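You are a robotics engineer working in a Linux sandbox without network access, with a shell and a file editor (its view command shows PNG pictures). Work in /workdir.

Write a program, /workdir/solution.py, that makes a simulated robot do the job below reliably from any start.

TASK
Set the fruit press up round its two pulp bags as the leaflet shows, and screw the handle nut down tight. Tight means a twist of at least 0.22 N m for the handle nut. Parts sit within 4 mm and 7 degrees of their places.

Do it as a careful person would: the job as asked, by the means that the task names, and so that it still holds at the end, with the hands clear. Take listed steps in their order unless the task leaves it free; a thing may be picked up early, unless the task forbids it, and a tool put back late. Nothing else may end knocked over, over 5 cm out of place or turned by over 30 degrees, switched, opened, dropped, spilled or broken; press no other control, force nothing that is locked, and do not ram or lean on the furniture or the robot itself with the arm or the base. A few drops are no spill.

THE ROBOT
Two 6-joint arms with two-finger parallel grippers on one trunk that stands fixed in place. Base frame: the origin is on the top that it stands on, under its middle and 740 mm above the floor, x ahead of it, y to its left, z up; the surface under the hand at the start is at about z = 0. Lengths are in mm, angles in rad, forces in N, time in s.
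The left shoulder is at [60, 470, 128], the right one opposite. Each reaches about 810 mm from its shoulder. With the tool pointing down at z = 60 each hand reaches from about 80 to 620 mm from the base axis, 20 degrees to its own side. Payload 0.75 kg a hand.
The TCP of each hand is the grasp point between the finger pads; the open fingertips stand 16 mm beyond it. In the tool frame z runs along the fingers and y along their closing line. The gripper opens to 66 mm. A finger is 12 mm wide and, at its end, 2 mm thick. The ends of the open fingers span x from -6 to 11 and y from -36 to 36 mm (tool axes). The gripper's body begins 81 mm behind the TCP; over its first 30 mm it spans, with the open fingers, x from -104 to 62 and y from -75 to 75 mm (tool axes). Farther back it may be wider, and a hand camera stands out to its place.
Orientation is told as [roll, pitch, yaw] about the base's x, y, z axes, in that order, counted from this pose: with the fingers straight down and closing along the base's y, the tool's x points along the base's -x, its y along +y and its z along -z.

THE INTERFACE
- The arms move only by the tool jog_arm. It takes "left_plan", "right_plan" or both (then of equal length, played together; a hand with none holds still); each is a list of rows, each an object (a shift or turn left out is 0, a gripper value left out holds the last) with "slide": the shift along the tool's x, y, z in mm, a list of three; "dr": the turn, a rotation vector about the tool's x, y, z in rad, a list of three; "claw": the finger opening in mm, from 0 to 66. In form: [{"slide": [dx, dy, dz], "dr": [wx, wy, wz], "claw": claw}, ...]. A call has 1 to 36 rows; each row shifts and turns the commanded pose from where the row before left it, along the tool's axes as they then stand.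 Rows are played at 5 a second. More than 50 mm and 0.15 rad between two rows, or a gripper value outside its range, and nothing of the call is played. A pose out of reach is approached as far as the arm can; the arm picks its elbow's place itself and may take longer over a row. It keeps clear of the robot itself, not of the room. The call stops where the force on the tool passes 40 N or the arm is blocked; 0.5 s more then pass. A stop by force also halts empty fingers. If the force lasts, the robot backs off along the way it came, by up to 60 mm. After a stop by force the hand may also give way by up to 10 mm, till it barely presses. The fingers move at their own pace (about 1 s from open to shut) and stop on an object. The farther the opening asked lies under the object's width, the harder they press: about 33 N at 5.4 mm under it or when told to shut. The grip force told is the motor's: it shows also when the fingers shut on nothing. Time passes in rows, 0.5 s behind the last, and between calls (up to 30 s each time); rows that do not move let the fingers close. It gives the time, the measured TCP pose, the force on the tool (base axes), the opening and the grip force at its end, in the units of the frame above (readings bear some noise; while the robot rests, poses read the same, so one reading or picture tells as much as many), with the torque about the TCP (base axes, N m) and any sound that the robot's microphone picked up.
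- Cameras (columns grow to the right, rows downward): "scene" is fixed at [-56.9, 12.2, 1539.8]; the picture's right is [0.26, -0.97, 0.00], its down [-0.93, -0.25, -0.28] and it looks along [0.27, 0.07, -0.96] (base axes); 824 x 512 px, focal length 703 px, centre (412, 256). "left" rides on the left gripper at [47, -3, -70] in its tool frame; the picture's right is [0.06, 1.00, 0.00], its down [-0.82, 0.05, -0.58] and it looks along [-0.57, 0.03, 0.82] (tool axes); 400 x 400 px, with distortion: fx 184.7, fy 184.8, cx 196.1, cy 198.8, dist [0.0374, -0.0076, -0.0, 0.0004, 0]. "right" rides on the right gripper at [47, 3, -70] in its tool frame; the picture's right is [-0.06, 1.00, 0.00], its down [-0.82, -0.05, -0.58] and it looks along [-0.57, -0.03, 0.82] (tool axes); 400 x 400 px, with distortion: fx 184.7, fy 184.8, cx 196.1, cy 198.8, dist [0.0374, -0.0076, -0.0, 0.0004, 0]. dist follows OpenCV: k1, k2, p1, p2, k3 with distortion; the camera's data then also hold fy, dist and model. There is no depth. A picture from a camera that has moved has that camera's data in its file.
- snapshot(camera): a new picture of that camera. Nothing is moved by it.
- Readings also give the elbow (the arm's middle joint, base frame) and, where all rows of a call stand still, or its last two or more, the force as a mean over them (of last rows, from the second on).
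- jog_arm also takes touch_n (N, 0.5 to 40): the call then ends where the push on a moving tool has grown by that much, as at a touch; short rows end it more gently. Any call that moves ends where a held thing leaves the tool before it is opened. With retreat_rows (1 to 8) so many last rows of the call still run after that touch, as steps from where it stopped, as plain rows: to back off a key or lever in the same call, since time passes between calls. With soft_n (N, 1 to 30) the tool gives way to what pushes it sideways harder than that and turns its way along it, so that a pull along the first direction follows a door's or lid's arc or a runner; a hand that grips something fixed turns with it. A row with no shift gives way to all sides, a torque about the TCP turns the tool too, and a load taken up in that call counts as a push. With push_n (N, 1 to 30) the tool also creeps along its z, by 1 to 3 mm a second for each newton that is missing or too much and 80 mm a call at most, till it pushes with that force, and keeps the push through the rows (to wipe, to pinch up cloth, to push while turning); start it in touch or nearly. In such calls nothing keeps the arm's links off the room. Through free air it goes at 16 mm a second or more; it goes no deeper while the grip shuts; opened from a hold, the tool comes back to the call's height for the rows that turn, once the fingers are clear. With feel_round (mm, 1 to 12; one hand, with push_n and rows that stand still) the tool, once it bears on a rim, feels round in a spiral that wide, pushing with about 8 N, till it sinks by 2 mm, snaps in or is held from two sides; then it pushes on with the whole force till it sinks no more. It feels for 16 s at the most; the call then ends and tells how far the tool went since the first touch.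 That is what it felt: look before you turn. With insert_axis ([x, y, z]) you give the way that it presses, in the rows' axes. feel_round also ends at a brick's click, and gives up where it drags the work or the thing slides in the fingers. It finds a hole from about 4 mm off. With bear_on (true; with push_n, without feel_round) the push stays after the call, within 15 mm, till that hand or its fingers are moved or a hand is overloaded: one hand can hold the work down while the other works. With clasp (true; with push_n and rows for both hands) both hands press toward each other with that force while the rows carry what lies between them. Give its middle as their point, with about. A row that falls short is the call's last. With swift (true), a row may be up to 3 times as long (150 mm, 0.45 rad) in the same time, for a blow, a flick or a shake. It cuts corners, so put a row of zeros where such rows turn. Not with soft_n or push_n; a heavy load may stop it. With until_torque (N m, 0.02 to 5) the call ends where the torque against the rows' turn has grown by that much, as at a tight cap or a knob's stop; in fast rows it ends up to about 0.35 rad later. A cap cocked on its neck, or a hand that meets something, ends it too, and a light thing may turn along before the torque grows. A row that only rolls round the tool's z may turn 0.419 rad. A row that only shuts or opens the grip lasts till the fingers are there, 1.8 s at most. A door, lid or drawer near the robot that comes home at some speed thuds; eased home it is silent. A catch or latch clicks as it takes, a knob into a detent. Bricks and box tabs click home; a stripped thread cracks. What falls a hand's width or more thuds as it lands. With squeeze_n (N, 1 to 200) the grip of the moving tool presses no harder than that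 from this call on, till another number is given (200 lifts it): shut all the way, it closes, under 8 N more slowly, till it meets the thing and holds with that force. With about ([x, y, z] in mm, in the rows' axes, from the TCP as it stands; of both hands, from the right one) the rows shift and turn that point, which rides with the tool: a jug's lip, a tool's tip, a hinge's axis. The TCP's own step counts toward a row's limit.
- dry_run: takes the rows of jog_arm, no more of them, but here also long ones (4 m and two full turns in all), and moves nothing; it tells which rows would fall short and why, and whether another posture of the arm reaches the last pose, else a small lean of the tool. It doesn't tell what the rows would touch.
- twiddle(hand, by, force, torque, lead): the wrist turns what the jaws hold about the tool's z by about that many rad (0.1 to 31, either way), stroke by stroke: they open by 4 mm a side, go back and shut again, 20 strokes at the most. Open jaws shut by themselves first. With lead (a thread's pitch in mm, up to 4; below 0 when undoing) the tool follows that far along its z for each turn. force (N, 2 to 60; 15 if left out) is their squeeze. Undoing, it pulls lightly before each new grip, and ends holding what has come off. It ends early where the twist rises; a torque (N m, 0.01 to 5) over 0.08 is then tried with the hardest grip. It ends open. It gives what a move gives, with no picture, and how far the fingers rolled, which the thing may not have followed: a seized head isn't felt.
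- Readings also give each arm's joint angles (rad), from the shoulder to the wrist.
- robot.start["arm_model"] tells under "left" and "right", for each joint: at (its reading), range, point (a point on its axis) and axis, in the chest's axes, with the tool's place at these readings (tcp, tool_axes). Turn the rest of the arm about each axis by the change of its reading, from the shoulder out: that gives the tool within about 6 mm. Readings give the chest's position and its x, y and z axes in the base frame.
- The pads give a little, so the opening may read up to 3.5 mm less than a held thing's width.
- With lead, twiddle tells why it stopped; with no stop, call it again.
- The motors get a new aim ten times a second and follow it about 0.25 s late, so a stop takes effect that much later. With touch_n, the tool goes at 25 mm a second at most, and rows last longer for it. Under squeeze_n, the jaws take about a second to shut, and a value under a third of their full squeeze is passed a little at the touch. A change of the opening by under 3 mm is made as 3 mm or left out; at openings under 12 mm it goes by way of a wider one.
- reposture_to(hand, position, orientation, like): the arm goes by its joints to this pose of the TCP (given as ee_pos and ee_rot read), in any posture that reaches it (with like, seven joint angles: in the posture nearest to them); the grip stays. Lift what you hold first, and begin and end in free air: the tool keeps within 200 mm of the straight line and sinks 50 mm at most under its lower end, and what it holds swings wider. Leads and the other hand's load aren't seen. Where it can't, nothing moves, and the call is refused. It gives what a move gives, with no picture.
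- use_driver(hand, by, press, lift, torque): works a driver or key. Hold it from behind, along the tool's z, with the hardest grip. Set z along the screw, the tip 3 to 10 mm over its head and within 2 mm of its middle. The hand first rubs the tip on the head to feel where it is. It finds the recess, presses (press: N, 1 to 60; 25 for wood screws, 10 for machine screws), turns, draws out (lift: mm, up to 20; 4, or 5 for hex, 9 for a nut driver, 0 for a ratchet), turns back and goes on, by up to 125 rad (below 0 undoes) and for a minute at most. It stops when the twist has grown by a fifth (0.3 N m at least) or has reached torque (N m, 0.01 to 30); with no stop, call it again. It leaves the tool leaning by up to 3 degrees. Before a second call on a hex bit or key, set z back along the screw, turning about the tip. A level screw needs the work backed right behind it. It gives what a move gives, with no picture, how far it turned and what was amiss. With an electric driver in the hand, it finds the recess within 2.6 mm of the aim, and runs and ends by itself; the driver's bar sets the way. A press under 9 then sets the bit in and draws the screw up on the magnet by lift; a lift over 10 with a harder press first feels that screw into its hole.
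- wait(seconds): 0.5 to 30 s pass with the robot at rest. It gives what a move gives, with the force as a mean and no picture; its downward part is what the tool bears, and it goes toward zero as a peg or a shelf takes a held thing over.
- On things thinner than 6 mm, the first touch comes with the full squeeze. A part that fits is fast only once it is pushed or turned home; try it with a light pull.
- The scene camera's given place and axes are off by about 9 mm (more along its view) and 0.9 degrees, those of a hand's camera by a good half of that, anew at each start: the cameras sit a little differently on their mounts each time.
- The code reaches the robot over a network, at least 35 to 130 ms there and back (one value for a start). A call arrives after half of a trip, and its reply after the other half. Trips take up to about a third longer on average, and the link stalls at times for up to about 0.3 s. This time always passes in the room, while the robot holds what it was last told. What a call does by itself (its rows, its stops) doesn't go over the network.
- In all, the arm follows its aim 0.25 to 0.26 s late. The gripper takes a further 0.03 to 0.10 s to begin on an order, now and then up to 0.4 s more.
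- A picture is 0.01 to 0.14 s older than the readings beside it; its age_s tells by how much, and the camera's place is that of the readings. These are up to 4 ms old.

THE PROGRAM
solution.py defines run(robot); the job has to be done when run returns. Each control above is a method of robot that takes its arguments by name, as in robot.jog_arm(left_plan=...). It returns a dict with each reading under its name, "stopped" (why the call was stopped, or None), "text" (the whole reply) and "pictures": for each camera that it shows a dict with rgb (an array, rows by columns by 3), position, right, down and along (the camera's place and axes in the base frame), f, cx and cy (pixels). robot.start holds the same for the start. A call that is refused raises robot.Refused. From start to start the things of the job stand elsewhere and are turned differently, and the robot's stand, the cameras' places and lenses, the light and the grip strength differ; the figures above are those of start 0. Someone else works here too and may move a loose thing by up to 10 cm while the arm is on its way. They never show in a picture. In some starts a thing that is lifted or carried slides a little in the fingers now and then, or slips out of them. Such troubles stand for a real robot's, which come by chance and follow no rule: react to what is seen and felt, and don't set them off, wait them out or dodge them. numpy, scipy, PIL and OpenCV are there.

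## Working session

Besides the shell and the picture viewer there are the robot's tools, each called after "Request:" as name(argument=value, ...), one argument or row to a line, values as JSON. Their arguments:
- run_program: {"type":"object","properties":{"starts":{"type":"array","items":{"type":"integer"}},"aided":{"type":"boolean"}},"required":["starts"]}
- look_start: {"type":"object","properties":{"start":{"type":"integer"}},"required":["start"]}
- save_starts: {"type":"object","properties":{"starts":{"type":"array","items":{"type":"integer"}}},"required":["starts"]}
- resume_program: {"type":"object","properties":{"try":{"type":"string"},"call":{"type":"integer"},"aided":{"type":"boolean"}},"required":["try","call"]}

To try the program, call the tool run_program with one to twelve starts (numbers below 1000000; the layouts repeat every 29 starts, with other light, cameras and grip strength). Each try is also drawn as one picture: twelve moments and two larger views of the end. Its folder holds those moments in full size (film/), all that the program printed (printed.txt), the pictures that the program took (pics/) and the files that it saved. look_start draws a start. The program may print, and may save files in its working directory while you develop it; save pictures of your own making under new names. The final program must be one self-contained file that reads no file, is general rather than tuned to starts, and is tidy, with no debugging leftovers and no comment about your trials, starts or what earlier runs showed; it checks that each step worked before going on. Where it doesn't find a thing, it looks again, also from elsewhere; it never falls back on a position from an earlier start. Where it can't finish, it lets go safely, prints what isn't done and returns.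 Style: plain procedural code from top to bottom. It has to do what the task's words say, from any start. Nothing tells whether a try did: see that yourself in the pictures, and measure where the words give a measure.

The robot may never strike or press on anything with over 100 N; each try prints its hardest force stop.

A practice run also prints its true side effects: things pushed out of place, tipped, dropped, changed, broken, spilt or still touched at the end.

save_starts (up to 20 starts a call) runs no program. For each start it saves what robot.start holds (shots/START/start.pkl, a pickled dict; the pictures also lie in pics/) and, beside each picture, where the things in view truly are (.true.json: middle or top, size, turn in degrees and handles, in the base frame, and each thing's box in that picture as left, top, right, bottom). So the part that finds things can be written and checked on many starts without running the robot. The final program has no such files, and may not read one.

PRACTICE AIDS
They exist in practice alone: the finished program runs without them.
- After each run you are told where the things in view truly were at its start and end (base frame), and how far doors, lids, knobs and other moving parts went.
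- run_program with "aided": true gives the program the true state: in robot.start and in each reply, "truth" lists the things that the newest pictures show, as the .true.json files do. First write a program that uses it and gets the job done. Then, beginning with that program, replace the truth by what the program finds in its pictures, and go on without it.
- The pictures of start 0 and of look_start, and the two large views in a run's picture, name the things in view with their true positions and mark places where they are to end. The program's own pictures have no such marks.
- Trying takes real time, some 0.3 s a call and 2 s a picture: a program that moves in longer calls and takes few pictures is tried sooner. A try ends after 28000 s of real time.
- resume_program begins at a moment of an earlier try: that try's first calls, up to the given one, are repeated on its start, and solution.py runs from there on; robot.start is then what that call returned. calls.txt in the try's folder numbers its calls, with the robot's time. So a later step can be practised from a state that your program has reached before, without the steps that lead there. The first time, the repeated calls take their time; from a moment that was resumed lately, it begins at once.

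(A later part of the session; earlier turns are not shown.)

```bash
cd /workdir && ls && wc -l src/*.py && cat src/10_geometry.py src/20_arms.py
```

```text
dev
pics
runs
shots
solution.py
src
start0
tmp
   81 src/10_geometry.py
   92 src/20_arms.py
  189 src/30_parts.py
  287 src/40_vision.py
  197 src/50_search.py
  169 src/60_room.py
  111 src/70_motion.py
  287 src/80_plan.py
   53 src/85_survey.py
  175 src/90_handle.py
   14 src/99_run.py
 1655 total
"""Builds the fruit press round its two pulp bags and screws the handle nut down.

The hand cameras find the parts and calibrate both arms on them. Each part is then looked at,
picked up, measured in the fingers, lowered to its place and looked at again.
Lengths are in mm and angles in rad; a pose is a 4 x 4 matrix in the base frame.
"""
from types import SimpleNamespace as Record

import cv2
import numpy as np
from numpy.linalg import inv, norm
from scipy.linalg import block_diag
from scipy.optimize import linear_sum_assignment
from scipy.sparse.csgraph import dijkstra
from scipy.spatial import cKDTree
from scipy.spatial.transform import Rotation

DEG = np.pi / 180
X, Y, Z = 0, 1, 2


# ---------------------------------------------------------------- poses

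def turn(axis, angle):
    """Rotation about a coordinate axis; an array of angles gives an array of poses."""
    angle = np.asarray(angle, float)
    pose = np.tile(np.eye(4), angle.shape + (1, 1))
    i, j = (axis + 1) % 3, (axis + 2) % 3
    pose[..., i, i] = pose[..., j, j] = np.cos(angle)
    pose[..., j, i] = np.sin(angle)
    pose[..., i, j] = -np.sin(angle)
    return pose


def shift(x=0.0, y=0.0, z=0.0):
    offset = np.stack(np.broadcast_arrays(x, y, z), -1)
    pose = np.tile(np.eye(4), offset.shape[:-1] + (1, 1))
    pose[..., :3, 3] = offset
    return pose


def apply(pose, points):
    return points @ pose[..., :3, :3].swapaxes(-1, -2) + pose[..., None, :3, 3]


def step_pose(step):
    """Pose from a shift and a rotation vector."""
    pose = shift(*step[:3])
    pose[:3, :3] = cv2.Rodrigues(np.array(step[3:], float))[0]
    return pose


def pose_step(pose):
    return np.r_[pose[:3, 3], Rotation.from_matrix(pose[:3, :3]).as_rotvec()]


def twists(pose):
    """Turns a small step in the pose's own axes into a twist about the base's origin."""
    rotation = pose[:3, :3]
    matrix = block_diag(rotation, rotation)
    matrix[:3, 3:] = np.cross(pose[:3, 3], rotation.T).T
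    return matrix


def heading(pose):
    return np.arctan2(pose[Y, X], pose[X, X])


def wrap(angle):
    return (angle + np.pi) % (2 * np.pi) - np.pi


def unit(vectors):
    return vectors / (norm(vectors, axis=-1, keepdims=True) + 1e-12)


def spread(x, y, z, roll, pitch, yaw):
    """Uncertainty of a pose in its own axes, from mm and degrees."""
    return np.diag([x, y, z, roll * DEG, pitch * DEG, yaw * DEG])


# ---------------------------------------------------------------- the arms' geometry

UPPER_ARM, FOREARM, WRIST_TO_TCP = (59.55, 300.0), 300.0, 199.8
JOINT_LOW = np.array([-2.6, -1.6, 0.42, -2.95, 0.27, -2.95])
JOINT_HIGH = np.array([2.6, 1.15, 2.9, 2.95, 2.1, 2.95])
FINGERS_DOWN = turn(Y, np.pi)
FLANGE = turn(Y, np.pi / 2)
WIDE_OPEN = 66.0


def links(arm, joints):
    """Poses of upper arm, forearm, wrist and tool when the motors read these angles."""
    q = np.moveaxis(joints + arm.offsets, -1, 0)
    upper = arm.stand @ turn(Z, arm.sense * q[0]) @ turn(Y, q[1])
    fore = upper @ shift(UPPER_ARM[0], 0, UPPER_ARM[1]) @ turn(Y, q[2] - np.pi / 2)
    wrist = fore @ shift(FOREARM) @ turn(X, arm.sense * q[3]) @ turn(Y, q[4])
    tool = wrist @ shift(WRIST_TO_TCP) @ turn(X, arm.sense * q[5]) @ FLANGE
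    return upper, fore, wrist, tool


def tool_pose(arm, joints):
    return links(arm, joints)[3]


def solve_joints(arm, tool):
    """Motor angles for a tool pose, with the elbow up and the wrist bent forward."""
    tool = inv(arm.stand) @ tool
    wrist = tool[..., :3, 3] - WRIST_TO_TCP * tool[..., :3, Z]
    upper, crank = np.hypot(*UPPER_ARM), np.arctan2(*UPPER_ARM)
    cosine = ((wrist ** 2).sum(-1) - upper ** 2 - FOREARM ** 2) / (2 * upper * FOREARM)
    bend = np.arccos(np.clip(cosine, -1, 1))
    waist = np.arctan2(wrist[..., Y], wrist[..., X])
    shoulder = (np.arctan2(norm(wrist[..., :2], axis=-1), wrist[..., Z]) - crank
                - np.arctan2(FOREARM * np.sin(bend), upper + FOREARM * np.cos(bend)))
    rest = turn(Y, np.pi / 2 - shoulder - bend - crank) @ turn(Z, -waist) @ tool @ FLANGE.T
    return np.stack([arm.sense * waist, shoulder, bend + crank,
                     arm.sense * np.arctan2(rest[..., Y, X], -rest[..., Z, X]),
                     np.arccos(np.clip(rest[..., X, X], -1, 1)),
                     arm.sense * np.arctan2(rest[..., X, Y], rest[..., X, Z])], -1) - arm.offsets


def reach(arm, tool):
    """Like solve_joints, but nan where a joint would leave its range."""
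    joints = solve_joints(arm, tool)
    within = ((joints >= JOINT_LOW) & (joints <= JOINT_HIGH)).all(-1, keepdims=True)
    return np.where(within, joints, np.nan)


def joint_twists(arm, joints):
    upper, fore, wrist, _ = links(arm, joints)
    axes = np.array([arm.sense * arm.stand[:3, Z], upper[:3, Y], fore[:3, Y],
                     arm.sense * fore[:3, X], wrist[:3, Y], arm.sense * wrist[:3, X]])
    points = np.array([link[:3, 3] for link in (upper, upper, fore, wrist, wrist, wrist)])
    return np.c_[np.cross(points, axes), axes].T


def leaning(azimuth, tilt, roll=0.0):
    """A tool that points along the azimuth, tilted from straight down; camera below at roll 0."""
    return turn(Z, azimuth) @ turn(Y, -np.asarray(tilt)) @ FINGERS_DOWN @ turn(Z, roll)


def finger_section(z):
    """A finger's extent at this z of the tool: from and to along x, and outward from its pad."""
    return [np.interp(z, [-62, -42, -25, -4, 16], values) for values in (
        [-31, -23, -15.5, -8, -1], [31, 23, 17.3, 13.1, 9.1], [4, 4, 2, 0, 0],
        [27, 27, 19, 10, 1.5])]


def corners(xs, ys, zs):
    return np.array([(x, y, z) for x in xs for y in ys for z in zs], float)


HAND_BOXES = [((-32, 32), (-75, 75), (-112, -81)), ((-30, 30), (-35, 35), (-175, -112)),
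              ((44, 62), (-12, 12), (-86, -62)), ((-110, -60), (-21, 21), (-135, -95)),
              ((-60, -30), (-15, 15), (-140, -110))]


def arm_pieces(arm, joints, opening):
    """The arm as convex pieces, each given by its corners in the base frame."""
    upper, fore, _, tool = links(arm, joints)
    pieces = [corners(*box) for box in HAND_BOXES]
    for side in (1, -1):
        for span in ((16, -4), (-4, -25), (-25, -42), (-42, -66)):
            pieces.append(np.vstack([
                corners((low, high), side * (opening / 2 + np.array([inner, outer])), [z])
                for z, (low, high, inner, outer) in zip(span, map(finger_section, span))]))
    return [apply(tool, piece) for piece in pieces] + [
        apply(fore, corners((-30, 330), (-36, 36), (-28, 28))),
        apply(upper, corners((-30, 70), (-45, 45), (0, 330))),
        apply(arm.stand, corners((-100, 100), (-100, 100), (-128, 20)))]
```

```bash
cd /workdir && cat src/30_parts.py src/60_room.py
```

```text
# ---------------------------------------------------------------- the shapes of the things

def outline(points, z):
    return np.c_[np.array(points, float), np.full(len(points), float(z))]


def circle(radius, z, count=24, centre=(0, 0), start=0.0):
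    angles = start + np.arange(count) * 2 * np.pi / count
    return outline(radius * np.c_[np.cos(angles), np.sin(angles)] + centre, z)


def oblong(half_x, half_y, z, centre=(0, 0)):
    return outline(np.array([[1, 1], [-1, 1], [-1, -1], [1, -1]]) * (half_x, half_y) + centre, z)


def arc(radius, half_angle, count):
    angles = np.linspace(-half_angle, half_angle, count)
    return radius * np.c_[np.cos(angles), np.sin(angles)]


def loft(rings, hollow=False):
    """Vertices and triangles of the solid through these rings; a hollow one closes on itself."""
    count, levels = len(rings[0]), len(rings)
    here, ahead = np.arange(count), np.roll(np.arange(count), -1)
    faces = []
    for level in range(levels if hollow else levels - 1):
        low, high = level * count, (level + 1) % levels * count
        faces += [np.c_[low + here, low + ahead, high + ahead],
                  np.c_[low + here, high + ahead, high + here]]
    if not hollow:
        hub, top = np.full(count, levels * count), (levels - 1) * count
        faces += [np.c_[hub, ahead, here], np.c_[hub + 1, top + here, top + ahead]]
        rings = list(rings) + [rings[0].mean(0), rings[-1].mean(0)]
    return np.vstack(rings), np.vstack(faces)


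def lathe(profile, count=24, centre=(0, 0), hollow=False, start=0.0):
    return loft([circle(radius, z, count, centre, start) for radius, z in profile], hollow)


def box(half_x, half_y, low, high, centre=(0, 0)):
    return loft([oblong(half_x, half_y, z, centre) for z in (low, high)])


def moved(pose, solid):
    return apply(pose, solid[0]), solid[1]


def rod(start, end, radius):
    """A round bar between two points of the x-z plane."""
    run = np.subtract(end, start)
    return moved(shift(start[0], 0, start[1]) @ turn(Y, np.arctan2(*run)),
                 lathe([(radius, 0), (radius, norm(run))], 10))


def skin_points(triangles, spacing):
    """Points all over the triangles, about so far apart."""
    points = []
    for triangle in triangles:
        sides = norm(np.roll(triangle, 1, 0) - np.roll(triangle, 2, 0), axis=1)
        apex, first, second = np.roll(triangle, -sides.argmin(), 0)
        across = np.linspace(first, second, int(2 * sides.min() / spacing) + 2)
        along = np.linspace(0, 1, int(2 * sides.max() / spacing) + 2)[:, None, None]
        points.append((apex + along * (across - apex)).reshape(-1, 3))
    points = np.vstack(points)
    cells = np.round(points / spacing).astype(int) @ [1 << 24, 1 << 12, 1]
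    return points[np.unique(cells, return_index=True)[1]]


def make_shape(colour, solids, marks=(), crease=0.85, spacing=2.5):
    """Faces, edges and skin of a thing; marks are outlines drawn on faces that look up."""
    triangles, edges = [], []
    for vertices, faces in solids:
        corner = vertices[faces]
        normals = unit(np.cross(corner[:, 1] - corner[:, 0], corner[:, 2] - corner[:, 0]))
        ends = np.vstack([faces[:, [0, 1]], faces[:, [1, 2]], faces[:, [2, 0]]])
        order = np.argsort(ends.min(1) * len(vertices) + ends.max(1), kind="stable")
        one, other = normals[order[0::2] % len(faces)], normals[order[1::2] % len(faces)]
        edge = np.concatenate([vertices[ends[order[0::2]]], one[:, None], other[:, None]], 1)
        edges.append(edge[(one * other).sum(1) < 0.9999])
        triangles.append(corner)
    for mark in marks:
        up = np.tile([0, 0, 1.0], (len(mark), 1))
        edges.append(np.stack([mark, np.roll(mark, -1, 0), up, up], 1))
    triangles, edges = np.vstack(triangles), np.vstack(edges)
    bend = (edges[:, 2] * edges[:, 3]).sum(1)
    skin = skin_points(triangles, spacing)
    low, high = triangles.min((0, 1)), triangles.max((0, 1))
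    return Record(colour=colour, triangles=triangles, edges=edges, drawn=bend > 0.9999,
                  sharp=(bend < crease) | (bend > 0.9999), skin=skin, low=low, high=high,
                  middle=(low + high) / 2, radius=norm(skin - (low + high) / 2, axis=1).max())


SPINDLE = [(7.5, 56), (7.5, 245), (5.2, 253)]


def spindle_shape():
    return make_shape("grey", [lathe(SPINDLE, 12)], crease=0.75)


def base_shape():
    solids = [lathe([(102.5, 38.1), (112, 67.1), (106.9, 67.1), (99.1, 49)], 48),
              lathe(SPINDLE, 12), box(10, 20, 49, 56.2), rod((-105, 44.5), (-132, 39), 6.8)]
    for leg in turn(Z, np.arange(3) * 120 * DEG):
        solids += [moved(leg, lathe([(16, 0), (16, 5.5)], 16, (112.6, 0))),
                   moved(leg, rod((114.7, 6), (89.4, 42), 9))]
    return make_shape("red", solids, crease=0.75)


def floor_shape():
    octagon = [(apothem / np.cos(np.pi / 8), z)
               for apothem, z in ((59.5, 6), (58, 21.8), (55.35, 21.8), (55.35, 6))]
    wedge = loft([outline([(63.7, -tip), (74.4, -heel), (74.4, heel), (63.7, tip)], z)
                  for tip, heel, z in ((3.07, 7.35, 6), (1.44, 5.83, 21.75))])
    solids = [lathe([(80, 0), (80, 24), (76, 24), (73.55, 6)], 48),
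              lathe(octagon, 8, hollow=True, start=np.pi / 8)]
    solids += [moved(turn(Z, (k + 0.5) * np.pi / 4), wedge) for k in range(8)]
    solids += [box(8.6, 15.2, 6, 16.5, (0, y)) for y in (-38.7, 38.7)]
    return make_shape("grey", solids, [oblong(10.4, 20.6, 6.02)])


def stave_shape():
    return make_shape("wood", [loft([
        outline(np.r_[arc(radius, np.arcsin(21 / radius), 7), [(60, 21), (60, -21)]] - (66.5, 0), z)
        for radius, z in ((73, 0), (73, 94), (69.2, 94.01), (69.2, 112), (66, 120))])])


def bag_shape():
    return make_shape("purple", [loft([
        outline(arc(radius, np.arccos(flat / radius), 15) - (31, 0), z)
        for radius, flat, z in ((49.2, 12, 0), (51.7, 11.2, 6.5), (51.2, 11.2, 87.6),
                                (48.1, 12.1, 91.5))])], crease=-2)


def hoop_shape():
    ring = lathe([(72.8, 0), (72.8, 17.6), (70.8, 17.6), (70.8, 0)], 48, hollow=True)
    return make_shape("dark", [ring] + [box(5.5, 11, 0.8, 17.2, (0, y)) for y in (-82.5, 82.5)])


def board_shape():
    rim = arc(58.5, np.arccos(0.84 / 58.5), 19)
    stations = [0, 6, 12, 18]
    notch = np.c_[np.interp(range(19), stations, [0.84, 9.5, 9.5, 0.84]),
                  np.interp(range(19), stations, [-9.7, -9.7, 9.7, 9.7])]
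    slab = loft([np.array([(*inner, 0), (*inner, 15.6), (*outer, 15.6), (*outer, 0)])
                 for inner, outer in zip(notch, rim)])
    pegs = [lathe([(4.9, 15.6), (4.9, 36), (2.7, 40)], 12, (24, y)) for y in (-26, 26)]
    return make_shape("wood", [moved(shift(-29.5), solid) for solid in [slab] + pegs], crease=0.8)


def block_shape():
    return make_shape("wood", [box(41, 12, 0, 34)],
                      [circle(5.5, 34.01, 16, (x, 0)) for x in (-24, 24)])


def plate_shape():
    return make_shape("green", [box(20, 52, 0, 21.8)], [circle(8.6, 21.81, 16)])


def washer_shape():
    return make_shape("brass", [lathe([(20.6, 0), (20.6, 11), (9, 11), (9, 0)], hollow=True)])


def nut_shape():
    solids = [lathe([(17.5, 0), (17.5, 33.7), (8.3, 33.7), (8.3, 0)], hollow=True)]
    ball = [(9.2 * np.sin(a), 16 - 9.2 * np.cos(a)) for a in np.linspace(0.2, np.pi - 0.2, 7)]
    for side in (1, -1):
        solids += [rod((side * 15, 16), (side * 56, 16), 5), lathe(ball, 12, (side * 56, 0))]
    return make_shape("red", solids, crease=0.6)


def rack_shape():
    return make_shape("wood", [box(50, 144.9, 0, 8)] + [
        box(4.2, 145, 0, 28.3, (x, 0)) for x in (-46.2, -22.2, 22.2, 46.2)], spacing=4)


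def leaflet_shape():
    return make_shape("pale", [moved(turn(Y, 29.5 * DEG), box(1, 211, 1, 305))], spacing=6)


# How to make each shape, how many there are, and after how many degrees it looks the same again.
KINDS = {kind: Record(make=make, count=count, period=period) for kind, make, count, period in (
    ("base", base_shape, 1, 360), ("rack", rack_shape, 1, 180), ("leaflet", leaflet_shape, 1, 360),
    ("floor", floor_shape, 1, 180), ("bag", bag_shape, 2, 360), ("hoop", hoop_shape, 1, 180),
    ("plate", plate_shape, 1, 180), ("washer", washer_shape, 1, 15), ("nut", nut_shape, 1, 180),
    ("stave", stave_shape, 8, 360), ("board", board_shape, 2, 360), ("block", block_shape, 2, 180),
    ("spindle", spindle_shape, 0, 15))}




# ---------------------------------------------------------------- keeping clear

BACK_WALL, SIDE_WALLS, FAR = 795.0, 800.0, 60.0
PARKED = np.array([0.1, -1.0, 2.1, 0, 1.3, 0])
JOINT_LEVERS = np.array([500, 450, 350, 140, 200, 110.0])


def box_balls(sides, cell):
    """Balls (x, y, z, radius) that fill a box."""
    counts = [max(1, round((high - low) / cell)) for low, high in sides]
    centres = corners(*[np.linspace(*side, 2 * n + 1)[1::2] for side, n in zip(sides, counts)])
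    return np.c_[centres, np.full(len(centres), 0.5 * norm(np.ptp(sides, axis=1) / counts))]


def finger_balls():
    balls = []
    for z in (14.5, 11.5, 8, 3.5, -2, -9, -17, -27, -39, -53, -68):
        low, high, inner, outer = finger_section(z)
        radius = (outer - inner) / 2 + 0.6
        balls += [(x, (inner + outer) / 2, z, radius)
                  for x in np.linspace(low + 0.8 * radius, high - 0.8 * radius, 3)]
    return np.array(balls)


FINGER = finger_balls()
BODY = np.vstack([box_balls(sides, 26) for sides in HAND_BOXES])
HAND = np.vstack([FINGER, FINGER * (1, -1, 1, 1), BODY])
HAND_SPREAD = np.outer(np.repeat([0.5, -0.5, 0], [len(FINGER), len(FINGER), len(BODY)]), (0, 1, 0))
FORE_BALLS = np.array([(x, 0, 0, 42) for x in range(0, 331, 30)], float)
UPPER_BALLS = np.array([(max(0, z - 240), 0, z, 52) for z in range(180, 301, 40)], float)
RADII = np.r_[HAND[:, 3], FORE_BALLS[:, 3], UPPER_BALLS[:, 3]]


def hand_centres(opening):
    return HAND[:, :3] + np.multiply.outer(opening, HAND_SPREAD)


def ball_centres(arm, joints, opening):
    upper, fore, _, tool = links(arm, joints)
    return np.concatenate([apply(tool, hand_centres(opening)), apply(fore, FORE_BALLS[:, :3]),
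                           apply(upper, UPPER_BALLS[:, :3])], -2)


def arm_skin(arm, joints, opening):
    """Points all over the arm in one posture or several."""
    directions = unit(np.delete(corners(*[(-1, 0, 1)] * 3), 13, 0))
    centres = ball_centres(arm, joints, opening)
    return (centres[..., None, :] + RADII[:, None, None] * directions).reshape(-1, 3)


def fixtures():
    """Points all over the arms' pedestals and the camera post between them."""
    solids = [lathe([(55, 0), (55, 50), (30, 60), (30, 700)])]
    solids += [lathe([(108, 0), (108, 30), (68, 35), (68, 135)], centre=(60, y)) for y in (470, -470)]
    return np.vstack([skin_points(vertices[faces], 6) for vertices, faces in solids])


def other_arm(w, arm):
    return w.arms[arm is w.arms[0]]


def make_room(w, without=(), extra=()):
    """All that stands on the table, but for some things, and with some more points."""
    points = [apply(thing.pose, thing.shape.skin) for thing in w.things
              if not thing.held and not any(thing is item for item in without)]
    return cKDTree(np.vstack([w.fixtures, *points, *extra]), 32, False, balanced_tree=False)


def room_round(w, arm):
    """The room as this arm finds it, with the other arm in it."""
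    other = other_arm(w, arm)
    extra = [arm_skin(other, other.joints, other.opening)]
    if other.load:
        extra.append(apply(other.load.pose, other.load.shape.skin))
    return make_room(w, extra=extra)


def ball_gaps(room, centres, radii, far):
    """How far each ball is from the room, the table and the walls, up to far."""
    gaps = np.empty(centres.shape[:-1])
    for group in (radii < 13, (radii >= 13) & (radii < 35), radii >= 35):
        if group.any():
            gaps[..., group] = room.query(centres[..., group, :], eps=0.03,
                                          distance_upper_bound=far + radii[group].max())[0]
    planes = np.minimum(BACK_WALL - centres[..., X], SIDE_WALLS - abs(centres[..., Y]))
    return np.minimum(np.minimum(gaps, np.minimum(planes, centres[..., Z] + 2.5)) - radii, far)


def clearance(room, arm, joints, opening, load=None, far=FAR):
    """The least gap between the arm, with a load given by points in its tool's frame, and all else."""
    centres = ball_centres(arm, joints, opening)
    gaps = ball_gaps(room, centres, RADII, far).min(-1)
    bulky = np.flatnonzero((HAND[:, 3] > 10) & (HAND[:, Z] > -130))[::2]
    points, radii = centres[..., bulky, :], RADII[bulky]
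    if load is not None:
        carried, size = apply(tool_pose(arm, joints), load), np.full(len(load), 3.0)
        gaps = np.minimum(gaps, ball_gaps(room, carried, size, far).min(-1))
        points, radii = np.concatenate([points, carried[..., ::4, :]], -2), np.r_[radii, size[::4]]
    limbs = np.r_[len(HAND):len(HAND) + 9:2, len(RADII) - len(UPPER_BALLS):len(RADII)]
    own = norm(points[..., None, :] - centres[..., None, limbs, :], axis=-1)
    return np.minimum(gaps, 2 * (own - radii[:, None] - RADII[limbs] + 8).min((-1, -2)))


def load_points(arm):
    if not arm.load:
        return None
    skin = arm.load.shape.skin
    cells = np.round(skin / 13).astype(int) @ [1 << 24, 1 << 12, 1]
    return apply(arm.grip, skin[np.unique(cells, return_index=True)[1]])


def way_points(arm, goal, extra):
    """Postures above the straight way to the goal, and extra ones scattered round it."""
    direct = np.linspace(arm.joints, goal, 5)
    tools = tool_pose(arm, direct)
    inward = unit((arm.stand - tools)[:, :2, 3]).T
    lifted = [reach(arm, shift(*(back * inward), up) @ tools)
              for up in (60, 130, 210) for back in (0, 90, 190)]
    drawn = [reach(arm, tools[[0, -1]] @ shift(z=-back)) for back in (40, 100)]
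    folded = [direct + share * (PARKED - direct) * (0, 1, 1, 0, 0.5, 0) for share in (0.2, 0.5, 1)]
    nodes = np.vstack(lifted + drawn + folded)
    nodes = nodes[~np.isnan(nodes[:, 0])]
    random = np.random.default_rng(extra)
    scattered = random.choice(np.vstack([nodes, direct, direct]), extra) + random.normal(
        size=(extra, 6)) * random.uniform(10, 70, (extra, 1)) / JOINT_LEVERS
    return np.vstack([nodes, np.clip(scattered, JOINT_LOW, JOINT_HIGH)])


def find_route(w, arm, goal):
    """A way to the goal that keeps high and wide of all things, as joint angles and gaps, or None."""
    room, load = room_round(w, arm), load_points(arm)
    ends = np.array([arm.joints, goal])
    end_gaps = clearance(room, arm, ends, arm.opening, load)

    def toll(joints):
        gaps = clearance(room, arm, joints, arm.opening, load)
        away = norm((joints[:, None] - ends) * JOINT_LEVERS, axis=-1)
        needed = np.minimum((end_gaps - 2 + 0.12 * away).min(1), 14)
        points = HAND[:1, :3] if load is None else load
        height = apply(tool_pose(arm, joints), points)[..., Z].min(-1)
        cost = 1 + 8 * (1 - gaps / FAR) ** 3 + np.clip(170 - height, 0, None) / 25
        return np.where(gaps > needed, cost, np.inf), gaps

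    for extra in (0, 60, 200):
        nodes = np.vstack([ends, way_points(arm, goal, extra)])
        tolls = toll(nodes)[0]
        lengths = norm((nodes[:, None] - nodes) * JOINT_LEVERS, axis=-1) + 1e-3
        costs, legs = lengths * (tolls[:, None] + tolls) / 2 + 40, {}
        best, route = np.inf, None
        while len(legs) < (150 if route is None else 25):
            total, previous = dijkstra(costs, indices=1, return_predecessors=True)
            if best <= 1.1 * total[0]:
                break
            stops = [0]
            while stops[-1] != 1:
                stops.append(previous[stops[-1]])
            chain = list(zip(stops, stops[1:]))
            for a, b in set(chain) - set(legs):
                joints = np.linspace(nodes[a], nodes[b], int(lengths[a, b] / 18) + 2)[1:]
                cost, gaps = toll(joints)
                legs[a, b] = np.c_[joints, gaps]
                costs[a, b] = costs[b, a] = lengths[a, b] * cost.mean() + 40
            if sum(costs[leg] for leg in chain) < best:
                best, route = sum(costs[leg] for leg in chain), np.vstack([legs[leg] for leg in chain])
        if route is not None:
            return route[:, :6], route[:, 6]
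    return None
```

```bash
cd /workdir && cat src/70_motion.py src/80_plan.py
```

```text
# ---------------------------------------------------------------- moving the arms

FRICTION_LAG = np.array([1.5, 8, 6, 3, 3, 2]) / 1000
TURN_LEVER = 333.0


def tool_reading(reply, arm):
    pose = shift(*reply[arm.name + "_ee_pos"])
    pose[:3, :3] = Rotation.from_euler("xyz", reply[arm.name + "_ee_rot"]).as_matrix()
    return pose @ FINGERS_DOWN


def set_joints(arm, joints):
    arm.joints, arm.tool = joints, tool_pose(arm, joints)
    if arm.load:
        arm.load.pose = arm.tool @ arm.grip


def take_readings(w, reply):
    for arm in w.arms:
        set_joints(arm, solve_joints(arm.told, tool_reading(reply, arm)))
        arm.opening = float(reply[arm.name + "_grip_width"])
        arm.force = np.array(reply[arm.name + "_ft_force"])


def jog(w, arm, rows, **options):
    """Plays the rows, and checks that nothing stopped them and that the load is still there."""
    for first in range(0, len(rows), 36):
        reply = w.robot.jog_arm(**{arm.name + "_plan": rows[first:first + 36]}, **options)
        take_readings(w, reply)
        if arm.load and arm.opening < arm.held_width / 2:
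            arm.load.held, arm.load = False, None
            raise RuntimeError(f"a part slipped out of the {arm.name} hand")
        if reply["stopped"]:
            arm.lead = np.zeros(6)
            raise RuntimeError(f"the {arm.name} arm was stopped: {reply['stopped']}")


def set_fingers(w, arm, opening, **options):
    jog(w, arm, [{"claw": float(opening)}], **options)


def straight(start, end, spacing=8):
    """Poses along the straight way from one pose to another, without the first."""
    step = pose_step(inv(start) @ end)
    count = int(max(norm(step[:3]), TURN_LEVER * norm(step[3:])) / spacing) + 1
    return np.array([start @ step_pose(step * (k + 1) / count) for k in range(count)])


def drive(w, arm, path, pace, opening=None):
    """Runs the arm through these joint angles at so many mm a row, leading it against friction."""
    path = np.vstack([arm.joints, path])
    tools = tool_pose(arm.told, path)
    steps = np.array([pose_step(step) for step in inv(tools[:-1]) @ tools[1:]])
    lengths = np.max([norm(steps[:, :3], axis=1), TURN_LEVER * norm(steps[:, 3:], axis=1),
                      230 * abs(np.diff(path, axis=0)).max(1)], 0) + 1e-6
    along = np.r_[0, np.cumsum(lengths)]
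    fine = np.linspace(0, along[-1], 200)
    speed = np.interp(fine, along[1:], np.broadcast_to(pace, lengths.shape))
    speed[[0, -1]] = np.minimum(speed[[0, -1]], 2)
    speed = np.sqrt((speed ** 2 + 24 * abs(fine[:, None] - fine)).min(1))
    clock = np.r_[0, np.cumsum(np.diff(fine) * 2 / (speed[1:] + speed[:-1]))]
    marks = np.interp(np.linspace(0, clock[-1], int(clock[-1]) + 2), clock, fine)
    joints = np.stack([np.interp(marks, along, angles) for angles in path.T], 1)
    leads = [arm.lead]
    for change in np.diff(joints, axis=0):
        leads.append(np.clip(leads[-1] + 5 * change, -FRICTION_LAG, FRICTION_LAG))
    aims, arm.lead = tool_pose(arm.told, joints + leads), leads[-1]
    aims = np.vstack([aims[:1]] + [straight(*pair, 49.5) for pair in zip(aims, aims[1:])])
    rows = [{"slide": step[:3].tolist(), "dr": step[3:].tolist()}
            for step in map(pose_step, inv(aims[:-1]) @ aims[1:])]
    if opening is not None:
        rows[-min(len(rows), 6)]["claw"] = float(opening)
    jog(w, arm, rows)


def glide(w, arm, tool, pace=10, opening=None):
    drive(w, arm, solve_joints(arm, straight(arm.tool, tool)), pace, opening)


def misfit(tool, goal, points):
    """How far the worst of these points of the tool is from where it should be."""
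    return norm(apply(tool, points) - apply(goal, points), axis=1).max()


def settle(w, arm, tool, tolerance, points=corners([4], [-25, 25], [16])):
    """Corrects the soft arm until the given points of the tool are within the tolerance."""
    for attempt in range(8):
        if misfit(arm.tool, tool, points) < tolerance * (1 + attempt / 8):
            return
        glide(w, arm, tool, 6)


def travel(w, arm, goal, opening=None):
    """Takes the arm to the goal by a clear way, parking the other arm if it bars all ways."""
    route = find_route(w, arm, goal)
    if route is None and goal is not PARKED:
        travel(w, other_arm(w, arm), PARKED)
        route = find_route(w, arm, goal)
    if route is None:
        raise RuntimeError(f"the {arm.name} arm finds no clear way")
    drive(w, arm, route[0], np.clip(0.9 * route[1], 8, 38), opening)


def look(w, arm):
    picture = w.robot.snapshot(camera=arm.name)["pictures"][arm.name]
    view = make_view(w, arm, picture)
    set_joints(arm, view.joints)
    return view


# ---------------------------------------------------------------- planning

PAD_CENTRE = np.array([4, 0, 9.0])
GAPE, STANDOFF, LIFT = 11.0, 70.0, 38.0
ROUND = range(0, 360, 30)

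# Grips in a thing's frame: the pads' x and y, the lowest z of the fingertips, the tool's azimuths,
# the width between the pads and a price for being second best.
GRIPS = {
    "floor": [(0, 34, 7.5, [-90], 17, 0), (0, -34, 7.5, [90], 17, 0),
              (78, 0, 10, [90, -90], 5, 3), (-78, 0, 10, [90, -90], 5, 3)],
    "bag": [(0.2 - y * y / 400, y, 73, [90, -90], 41 - y * y / 200, abs(y) / 20)
            for y in (-19, 0, 19)],
    "stave": [(-1.9, 0, 96, [90, -90], 9.2, 0), (-2.5, 0, 92, [0, 180], 42, 0.5),
              (-2.1, -12, 96, [90], 9, 3), (-2.1, 12, 96, [-90], 9, 3)],
    "hoop": [(0, y, 2, [90, -90], 11, 0) for y in (-85, 85)],
    "board": [(-5.5, y, 19, ROUND, 9.8, 0) for y in (-26, 26)],
    "block": [(x, 0, 15, [0, 180], 24, 0) for x in (-22, 0, 22)]
             + [(-28, 0, 22, [0], 24, 4), (28, 0, 22, [180], 24, 4)],
    "plate": [(0, y, 5, [90, -90], 40, abs(y) / 60) for y in (-28, -15, 0, 15, 28)],
    "washer": [(0, 0, 2, ROUND, 41, 0)],
    "nut": [(0, 0, 14, [-25, 0, 25, 155, 180, 205], 35, 0)]}

# In the leaflet's order. For each kind: its offset from the spindle and height over the tray, the
# turns about the spindle that give its places, and the stations on the way there, each as the
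# distance outward from the place and the height above it.
STEPS = {kind: Record(offset=offset, turns=turns, stations=stations)
         for kind, offset, turns, stations in (
    ("floor", (0, 0, 0), [0], [(0, 217), (0, 12)]),
    ("bag", (31.5, 0, 6), [0, 180], [(30, 40), (0, 21)]),
    ("stave", (66.5, 0, 6), range(0, 360, 45), [(28, 34), (0, 22)]),
    ("hoop", (0, 0, 100), [0], [(0, 120), (0, 31)]),
    ("board", (29.5, 0, 97.5), [0, 180], [(22, 48), (0, 33)]),
    ("block", (0, 26, 113.1), [0, 180], [(18, 44), (0, 29)]),
    ("plate", (0, 0, 147.1), [0], [(0, 72), (0, 60)]),
    ("washer", (0, 0, 168.9), [0], [(0, 50), (0, 38)]),
    ("nut", (0, 0, 199), [0], [(0, 20), (0, 8)]))}


def make_grips(kind, shape):
    """All ways to hold a thing: tool poses in its frame, with widths and prices."""
    poses, widths, prices = [], [], []
    for x, y, lowest, azimuths, width, price in GRIPS[kind]:
        for azimuth, tilt, roll in corners(azimuths, range(0, 81, 10), (0, 180)) * DEG:
            tool = leaning(azimuth, tilt, roll)
            pad, tips = apply(tool, PAD_CENTRE)[0], apply(tool, corners((-1, 9), [0], [16]))
            poses.append(shift(x - pad[X], y - pad[Y], lowest - tips[:, Z].min()) @ tool)
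            widths.append(width)
            prices.append(price + (tilt / (50 * DEG)) ** 2)
    poses, widths, prices = np.array(poses), np.array(widths, float), np.array(prices)
    gaps = cKDTree(shape.skin).query(apply(poses, hand_centres(widths + GAPE)),
                                     distance_upper_bound=40)[0] - HAND[:, 3]
    free = gaps.min(1) > 1
    return Record(poses=poses[free], widths=widths[free], prices=prices[free])


def free_places(w, kind):
    """The places still open to this kind; each is a list of poses that look alike."""
    step, alike = STEPS[kind], np.arange(0, 360, max(KINDS[kind].period, 60)) * DEG
    if kind == "nut":
        alike = np.arange(0, 360, 30) * DEG
    places = [w.tray @ turn(Z, angle * DEG) @ shift(*step.offset) @ turn(Z, alike)
              for angle in step.turns]
    taken = [thing.pose[:3, 3] for thing in of_kind(w, kind) if thing.placed]
    return [place for place in places if all(norm(place[0, :3, 3] - spot) > 15 for spot in taken)]


def stations_to(w, kind, seat):
    """Where a thing pauses on its way to a seat in the press."""
    outward = unit((seat - w.tray)[:2, 3])
    return np.array([shift(*(out * outward), up) @ seat for out, up in STEPS[kind].stations])


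def strain(joints):
    """A price for postures near the ends of the joints' ranges; infinite beyond them."""
    slack = np.minimum(joints - JOINT_LOW, JOINT_HIGH - joints)
    return np.nan_to_num((3 * np.clip(1 - slack / 0.3, 0, 1) ** 2).sum(-1), nan=np.inf)


def rate(room, arm, tools, openings):
    """A price for each row of tool poses that the hand is to pass through, one after another."""
    joints = reach(arm, tools)
    prices = strain(joints).max(1)
    prices[~(abs(np.diff(joints, axis=1)).max((1, 2)) < 1.2)] = np.inf
    gaps = np.full(len(tools), FAR)
    for k in range(tools.shape[1]):
        alive = np.isfinite(prices)
        if alive.any():
            gaps[alive] = np.minimum(gaps[alive], clearance(
                room, arm, joints[alive, k], openings[alive], far=14))
            prices[gaps < 0.5] = np.inf
    return prices + 6 * np.clip(1 - gaps / 14, 0, 1) ** 3


def pick_tools(pose, grips):
    """For each grip, the tool's way: looking, nearing, gripping and lifting."""
    tools = pose @ grips
    return np.stack([tools @ shift(z=-STANDOFF), tools @ shift(z=-25), tools,
                     shift(z=LIFT) @ tools], -3)


def put_tools(stations, seat, grips):
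    """For each grip, the tool's way: through the stations, to the seat and back from it."""
    poses = [stations[0], (stations[0] + stations[-1]) / 2, stations[-1], seat]
    return np.stack([pose @ grips for pose in poses]
                    + [seat @ grips @ shift(z=-back) for back in (20, 55)], -3)


def pick_prices(w, thing):
    """The price of picking the thing up, for each arm and grip."""
    room, grips = make_room(w, [thing]), w.grips[thing.kind]
    tools = pick_tools(thing.pose, grips.poses)
    return np.array([rate(room, arm, tools, grips.widths + GAPE) for arm in w.arms])


def put_prices(w, room, kind, place):
    """The price of putting a thing in this place, for each of its seats, each arm and each grip."""
    grips = w.grips[kind]
    return np.array([[rate(room, arm, put_tools(stations_to(w, kind, seat), seat, grips.poses),
                           grips.widths + GAPE) for arm in w.arms] for seat in place])


def cheapest(prices, count=1):
    """The indices of the lowest finite prices."""
    order = np.argsort(prices, axis=None)[:count]
    return [np.unravel_index(k, prices.shape) for k in order if np.isfinite(prices.flat[k])]


def make_move(w, thing, arm, grip, seat, final):
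    grips = w.grips[thing.kind]
    stations = stations_to(w, thing.kind, seat) if final else shift(z=np.array([45, 12])) @ seat
    return Record(thing=thing, arm=w.arms[arm], grip=grips.poses[grip], width=grips.widths[grip],
                  opening=grips.widths[grip] + GAPE, seat=seat, stations=stations, final=final)


def free_spots(w, thing, room):
    """Poses in which the thing could stand on the open table, and a price for each."""
    spots = corners(np.arange(130, 650, 25), np.arange(-400, 401, 25), [15])
    reach_out = norm(thing.shape.skin[:, :2], axis=1).max()
    gaps = np.min([room.query(spots + (0, 0, up), distance_upper_bound=250)[0]
                   for up in (0, 50, 100)], 0) - reach_out
    spots, gaps = spots[gaps > 18], gaps[gaps > 18]
    poses = shift(*spots.T[:2])[:, None] @ turn(Z, np.arange(0, 360, 20) * DEG)
    return poses.reshape(-1, 4, 4), np.repeat(3 * np.clip(1 - gaps / 80, 0, 1) ** 2, poses.shape[1])


def plan_regrip(w, thing, firsts, seconds):
    """A move to a spot on the table from which the thing can be taken with a better grip.

    firsts and seconds hold the prices, by arm and grip, of taking it now and of placing it later.
    """
    room, grips = make_room(w, [thing]), w.grips[thing.kind]
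    spots, crowding = free_spots(w, thing, room)
    legs = []
    for prices in (firsts, seconds):
        options = cheapest(prices, 10)
        totals = [prices[arm, grip] + strain(reach(w.arms[arm], spots @ grips.poses[grip]))
                  + strain(reach(w.arms[arm], spots @ grips.poses[grip] @ shift(z=-STANDOFF)))
                  for arm, grip in options]
        legs.append((options, np.reshape(totals, (len(options), len(spots)))))
    hope = crowding + sum(totals.min(0, initial=np.inf) for _, totals in legs)
    hope += np.random.default_rng(0).uniform(0, 1, len(hope))
    best, move = np.inf, None
    for (spot,) in cheapest(hope, 120):
        price, choices = crowding[spot], []
        for (options, totals), prices in zip(legs, (firsts, seconds)):
            arm, grip = options[totals[:, spot].argmin()]
            price += prices[arm, grip] + rate(room, w.arms[arm], pick_tools(
                spots[spot], grips.poses[[grip]]), grips.widths[[grip]] + GAPE)[0]
            choices.append((arm, grip))
        if price < best:
            best, move = price, make_move(w, thing, *choices[0], spots[spot], False)
    return move


def plan_turn(w, thing):
    """A grip at a slant, whose closing turns a thing that no hand can take as it stands."""
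    room, grips, skin = make_room(w, [thing]), w.grips[thing.kind], thing.shape.skin[::2]
    pivots = shift(*apply(grips.poses, PAD_CENTRE)[:, 0].T)
    best, move = np.inf, None
    for slant in (8, -8, 16, -16, 24, -24, 32, -32, 40, -40, 48, -48):
        tools = pivots @ turn(Z, slant * DEG) @ inv(pivots) @ grips.poses
        x, y, z = np.moveaxis(apply(inv(tools), skin), -1, 0)
        low, high = finger_section(z)[:2]
        between = (z < 16) & (x > low) & (x < high)
        left, right = y.min(1, where=between, initial=99), y.max(1, where=between, initial=-99)
        tools = tools @ shift(y=(left + right) / 2)
        turned = thing.pose @ tools @ inv(grips.poses)
        crowded = room.query(apply(turned, skin[::8]), distance_upper_bound=9)[0].min(1) < 5
        barred = np.where(crowded | (abs(right - left) > WIDE_OPEN - 7), np.inf, abs(slant) / 6)
        openings = np.minimum(abs(right - left) + GAPE, WIDE_OPEN)
        prices = barred + grips.prices + [rate(room, arm, pick_tools(thing.pose, tools), openings)
                                          for arm in w.arms]
        for arm, grip in cheapest(prices):
            if prices[arm, grip] < best:
                best, move = prices[arm, grip], make_move(w, thing, arm, grip, turned[grip], False)
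                move.grip, move.opening, move.stations = tools[grip], openings[grip], None
    return move


def plan_move(w, kind):
    """The next move for this kind: straight into the press if it can be, else to a new grip."""
    things = [thing for thing in of_kind(w, kind) if not thing.placed]
    places, prices = free_places(w, kind), w.grips[kind].prices
    picks = [pick_prices(w, thing) + prices for thing in things]
    room = make_room(w, [thing for thing in things if kind != "stave"])
    puts = [put_prices(w, room, kind, place) for place in places]
    direct = np.array([[(pick + put).min() for put in puts] for pick in picks])
    indirect = np.array([[pick.min() + (put + prices).min() + 5 + 10 * thing.regrips for put in puts]
                         for thing, pick in zip(things, picks)])
    pairs = list(zip(*linear_sum_assignment(np.minimum(np.minimum(direct, indirect), 100))))
    moves = []
    for i, j in pairs:
        if direct[i, j] <= indirect[i, j]:
            for seat, arm, grip in cheapest(picks[i] + puts[j]):
                move = make_move(w, things[i], arm, grip, places[j][seat], True)
                moves.append((direct[i, j] - move.width / 10, move))
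    if moves:
        return min(moves, key=lambda item: item[0])[1]
    for i, j in sorted(pairs, key=lambda pair: indirect[pair]):
        move = plan_regrip(w, things[i], picks[i], puts[j].min(0) + prices)
        if move:
            return move
    for thing in sorted(things, key=lambda thing: thing.regrips):
        move = plan_turn(w, thing)
        if move:
            return move
    raise RuntimeError(f"no way to bring a {kind} to its place")


def holder_postures(move):
    """The postures that the working arm passes through as it picks the thing up and puts it down."""
    tools = pick_tools(move.thing.pose, move.grip)
    if move.stations is not None:
        tools = np.vstack([tools, put_tools(move.stations, move.seat, move.grip)])
    return solve_joints(move.arm, tools)


def cameras_on(arm, target, distances, tilts):
    """Postures from which the arm's camera has the target in its picture, above the fingers."""
    azimuth, tilt, roll, distance = np.array([(a * DEG, t * DEG, r * DEG, d) for a in range(0, 360, 20)
                                              for t in tilts for r in (0, 90, 180, 270)
                                              for d in distances]).T
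    joints = reach(arm, shift(*target) @ leaning(azimuth, tilt, roll)
                   @ shift(*(np.outer((0.26, 0, -0.97), distance) - arm.mount[:3, 3:])))
    return joints[strain(joints) < 2.5]


def visible_share(w, arms, points, scene):
    """How many of the points the first arm's camera would see, with the arms standing so."""
    view = Record(arm=arms[0], lens=arms[0].lens,
                  pose=tool_pose(arms[0], arms[0].joints) @ arms[0].mount)
    view.near = robot_depth(Record(arms=arms), view, (400, 400))
    points = apply(inv(view.pose), points)
    return (in_sight(view, points)[1] & ~hidden(view, points, scene)).mean()


def posed(arm, joints, opening):
    return Record(**{**vars(arm), "joints": joints, "opening": opening})


def plan_watch(w, move):
    """A posture from which the free hand's camera sees the thing arrive, from another side."""
    arm, skin = other_arm(w, move.arm), move.thing.shape.skin
    skin = skin[::len(skin) // 60]
    postures = holder_postures(move)
    holder = posed(move.arm, postures[-4], move.width)
    room = make_room(w, extra=[arm_skin(holder, postures, move.opening), *apply(move.stations, skin)])
    points = apply(move.stations[[0, -1, -1]], skin).reshape(-1, 3)
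    target = points.mean(0)
    joints = np.vstack([arm.joints, cameras_on(arm, target, (170, 220, 280, 350), (25, 42, 58, 72))])
    rays = target - (tool_pose(arm, joints) @ arm.mount)[:, :3, 3]
    own_ray = target - (tool_pose(holder, holder.joints) @ holder.mount)[:3, 3]
    gaps = clearance(room, arm, joints, WIDE_OPEN, far=45)
    prices = (strain(joints) + norm(rays, axis=1) / 90 + 2.5 * (unit(rays) @ unit(own_ray)) ** 2
              + np.where(gaps > 20, (45 - gaps) / 20, np.inf)
              + np.sqrt(norm((joints - arm.joints) * JOINT_LEVERS, axis=1) / 700))
    scene = [thing for thing in w.things if thing is not move.thing]
    best, choice = np.inf, None
    for (k,) in cheapest(prices, 60):
        if prices[k] < best:
            share = visible_share(w, [posed(arm, joints[k], WIDE_OPEN), holder], points, scene)
            if prices[k] + 7 * (1 - share) < best:
                best, choice = prices[k] + 7 * (1 - share), joints[k]
    return choice
```

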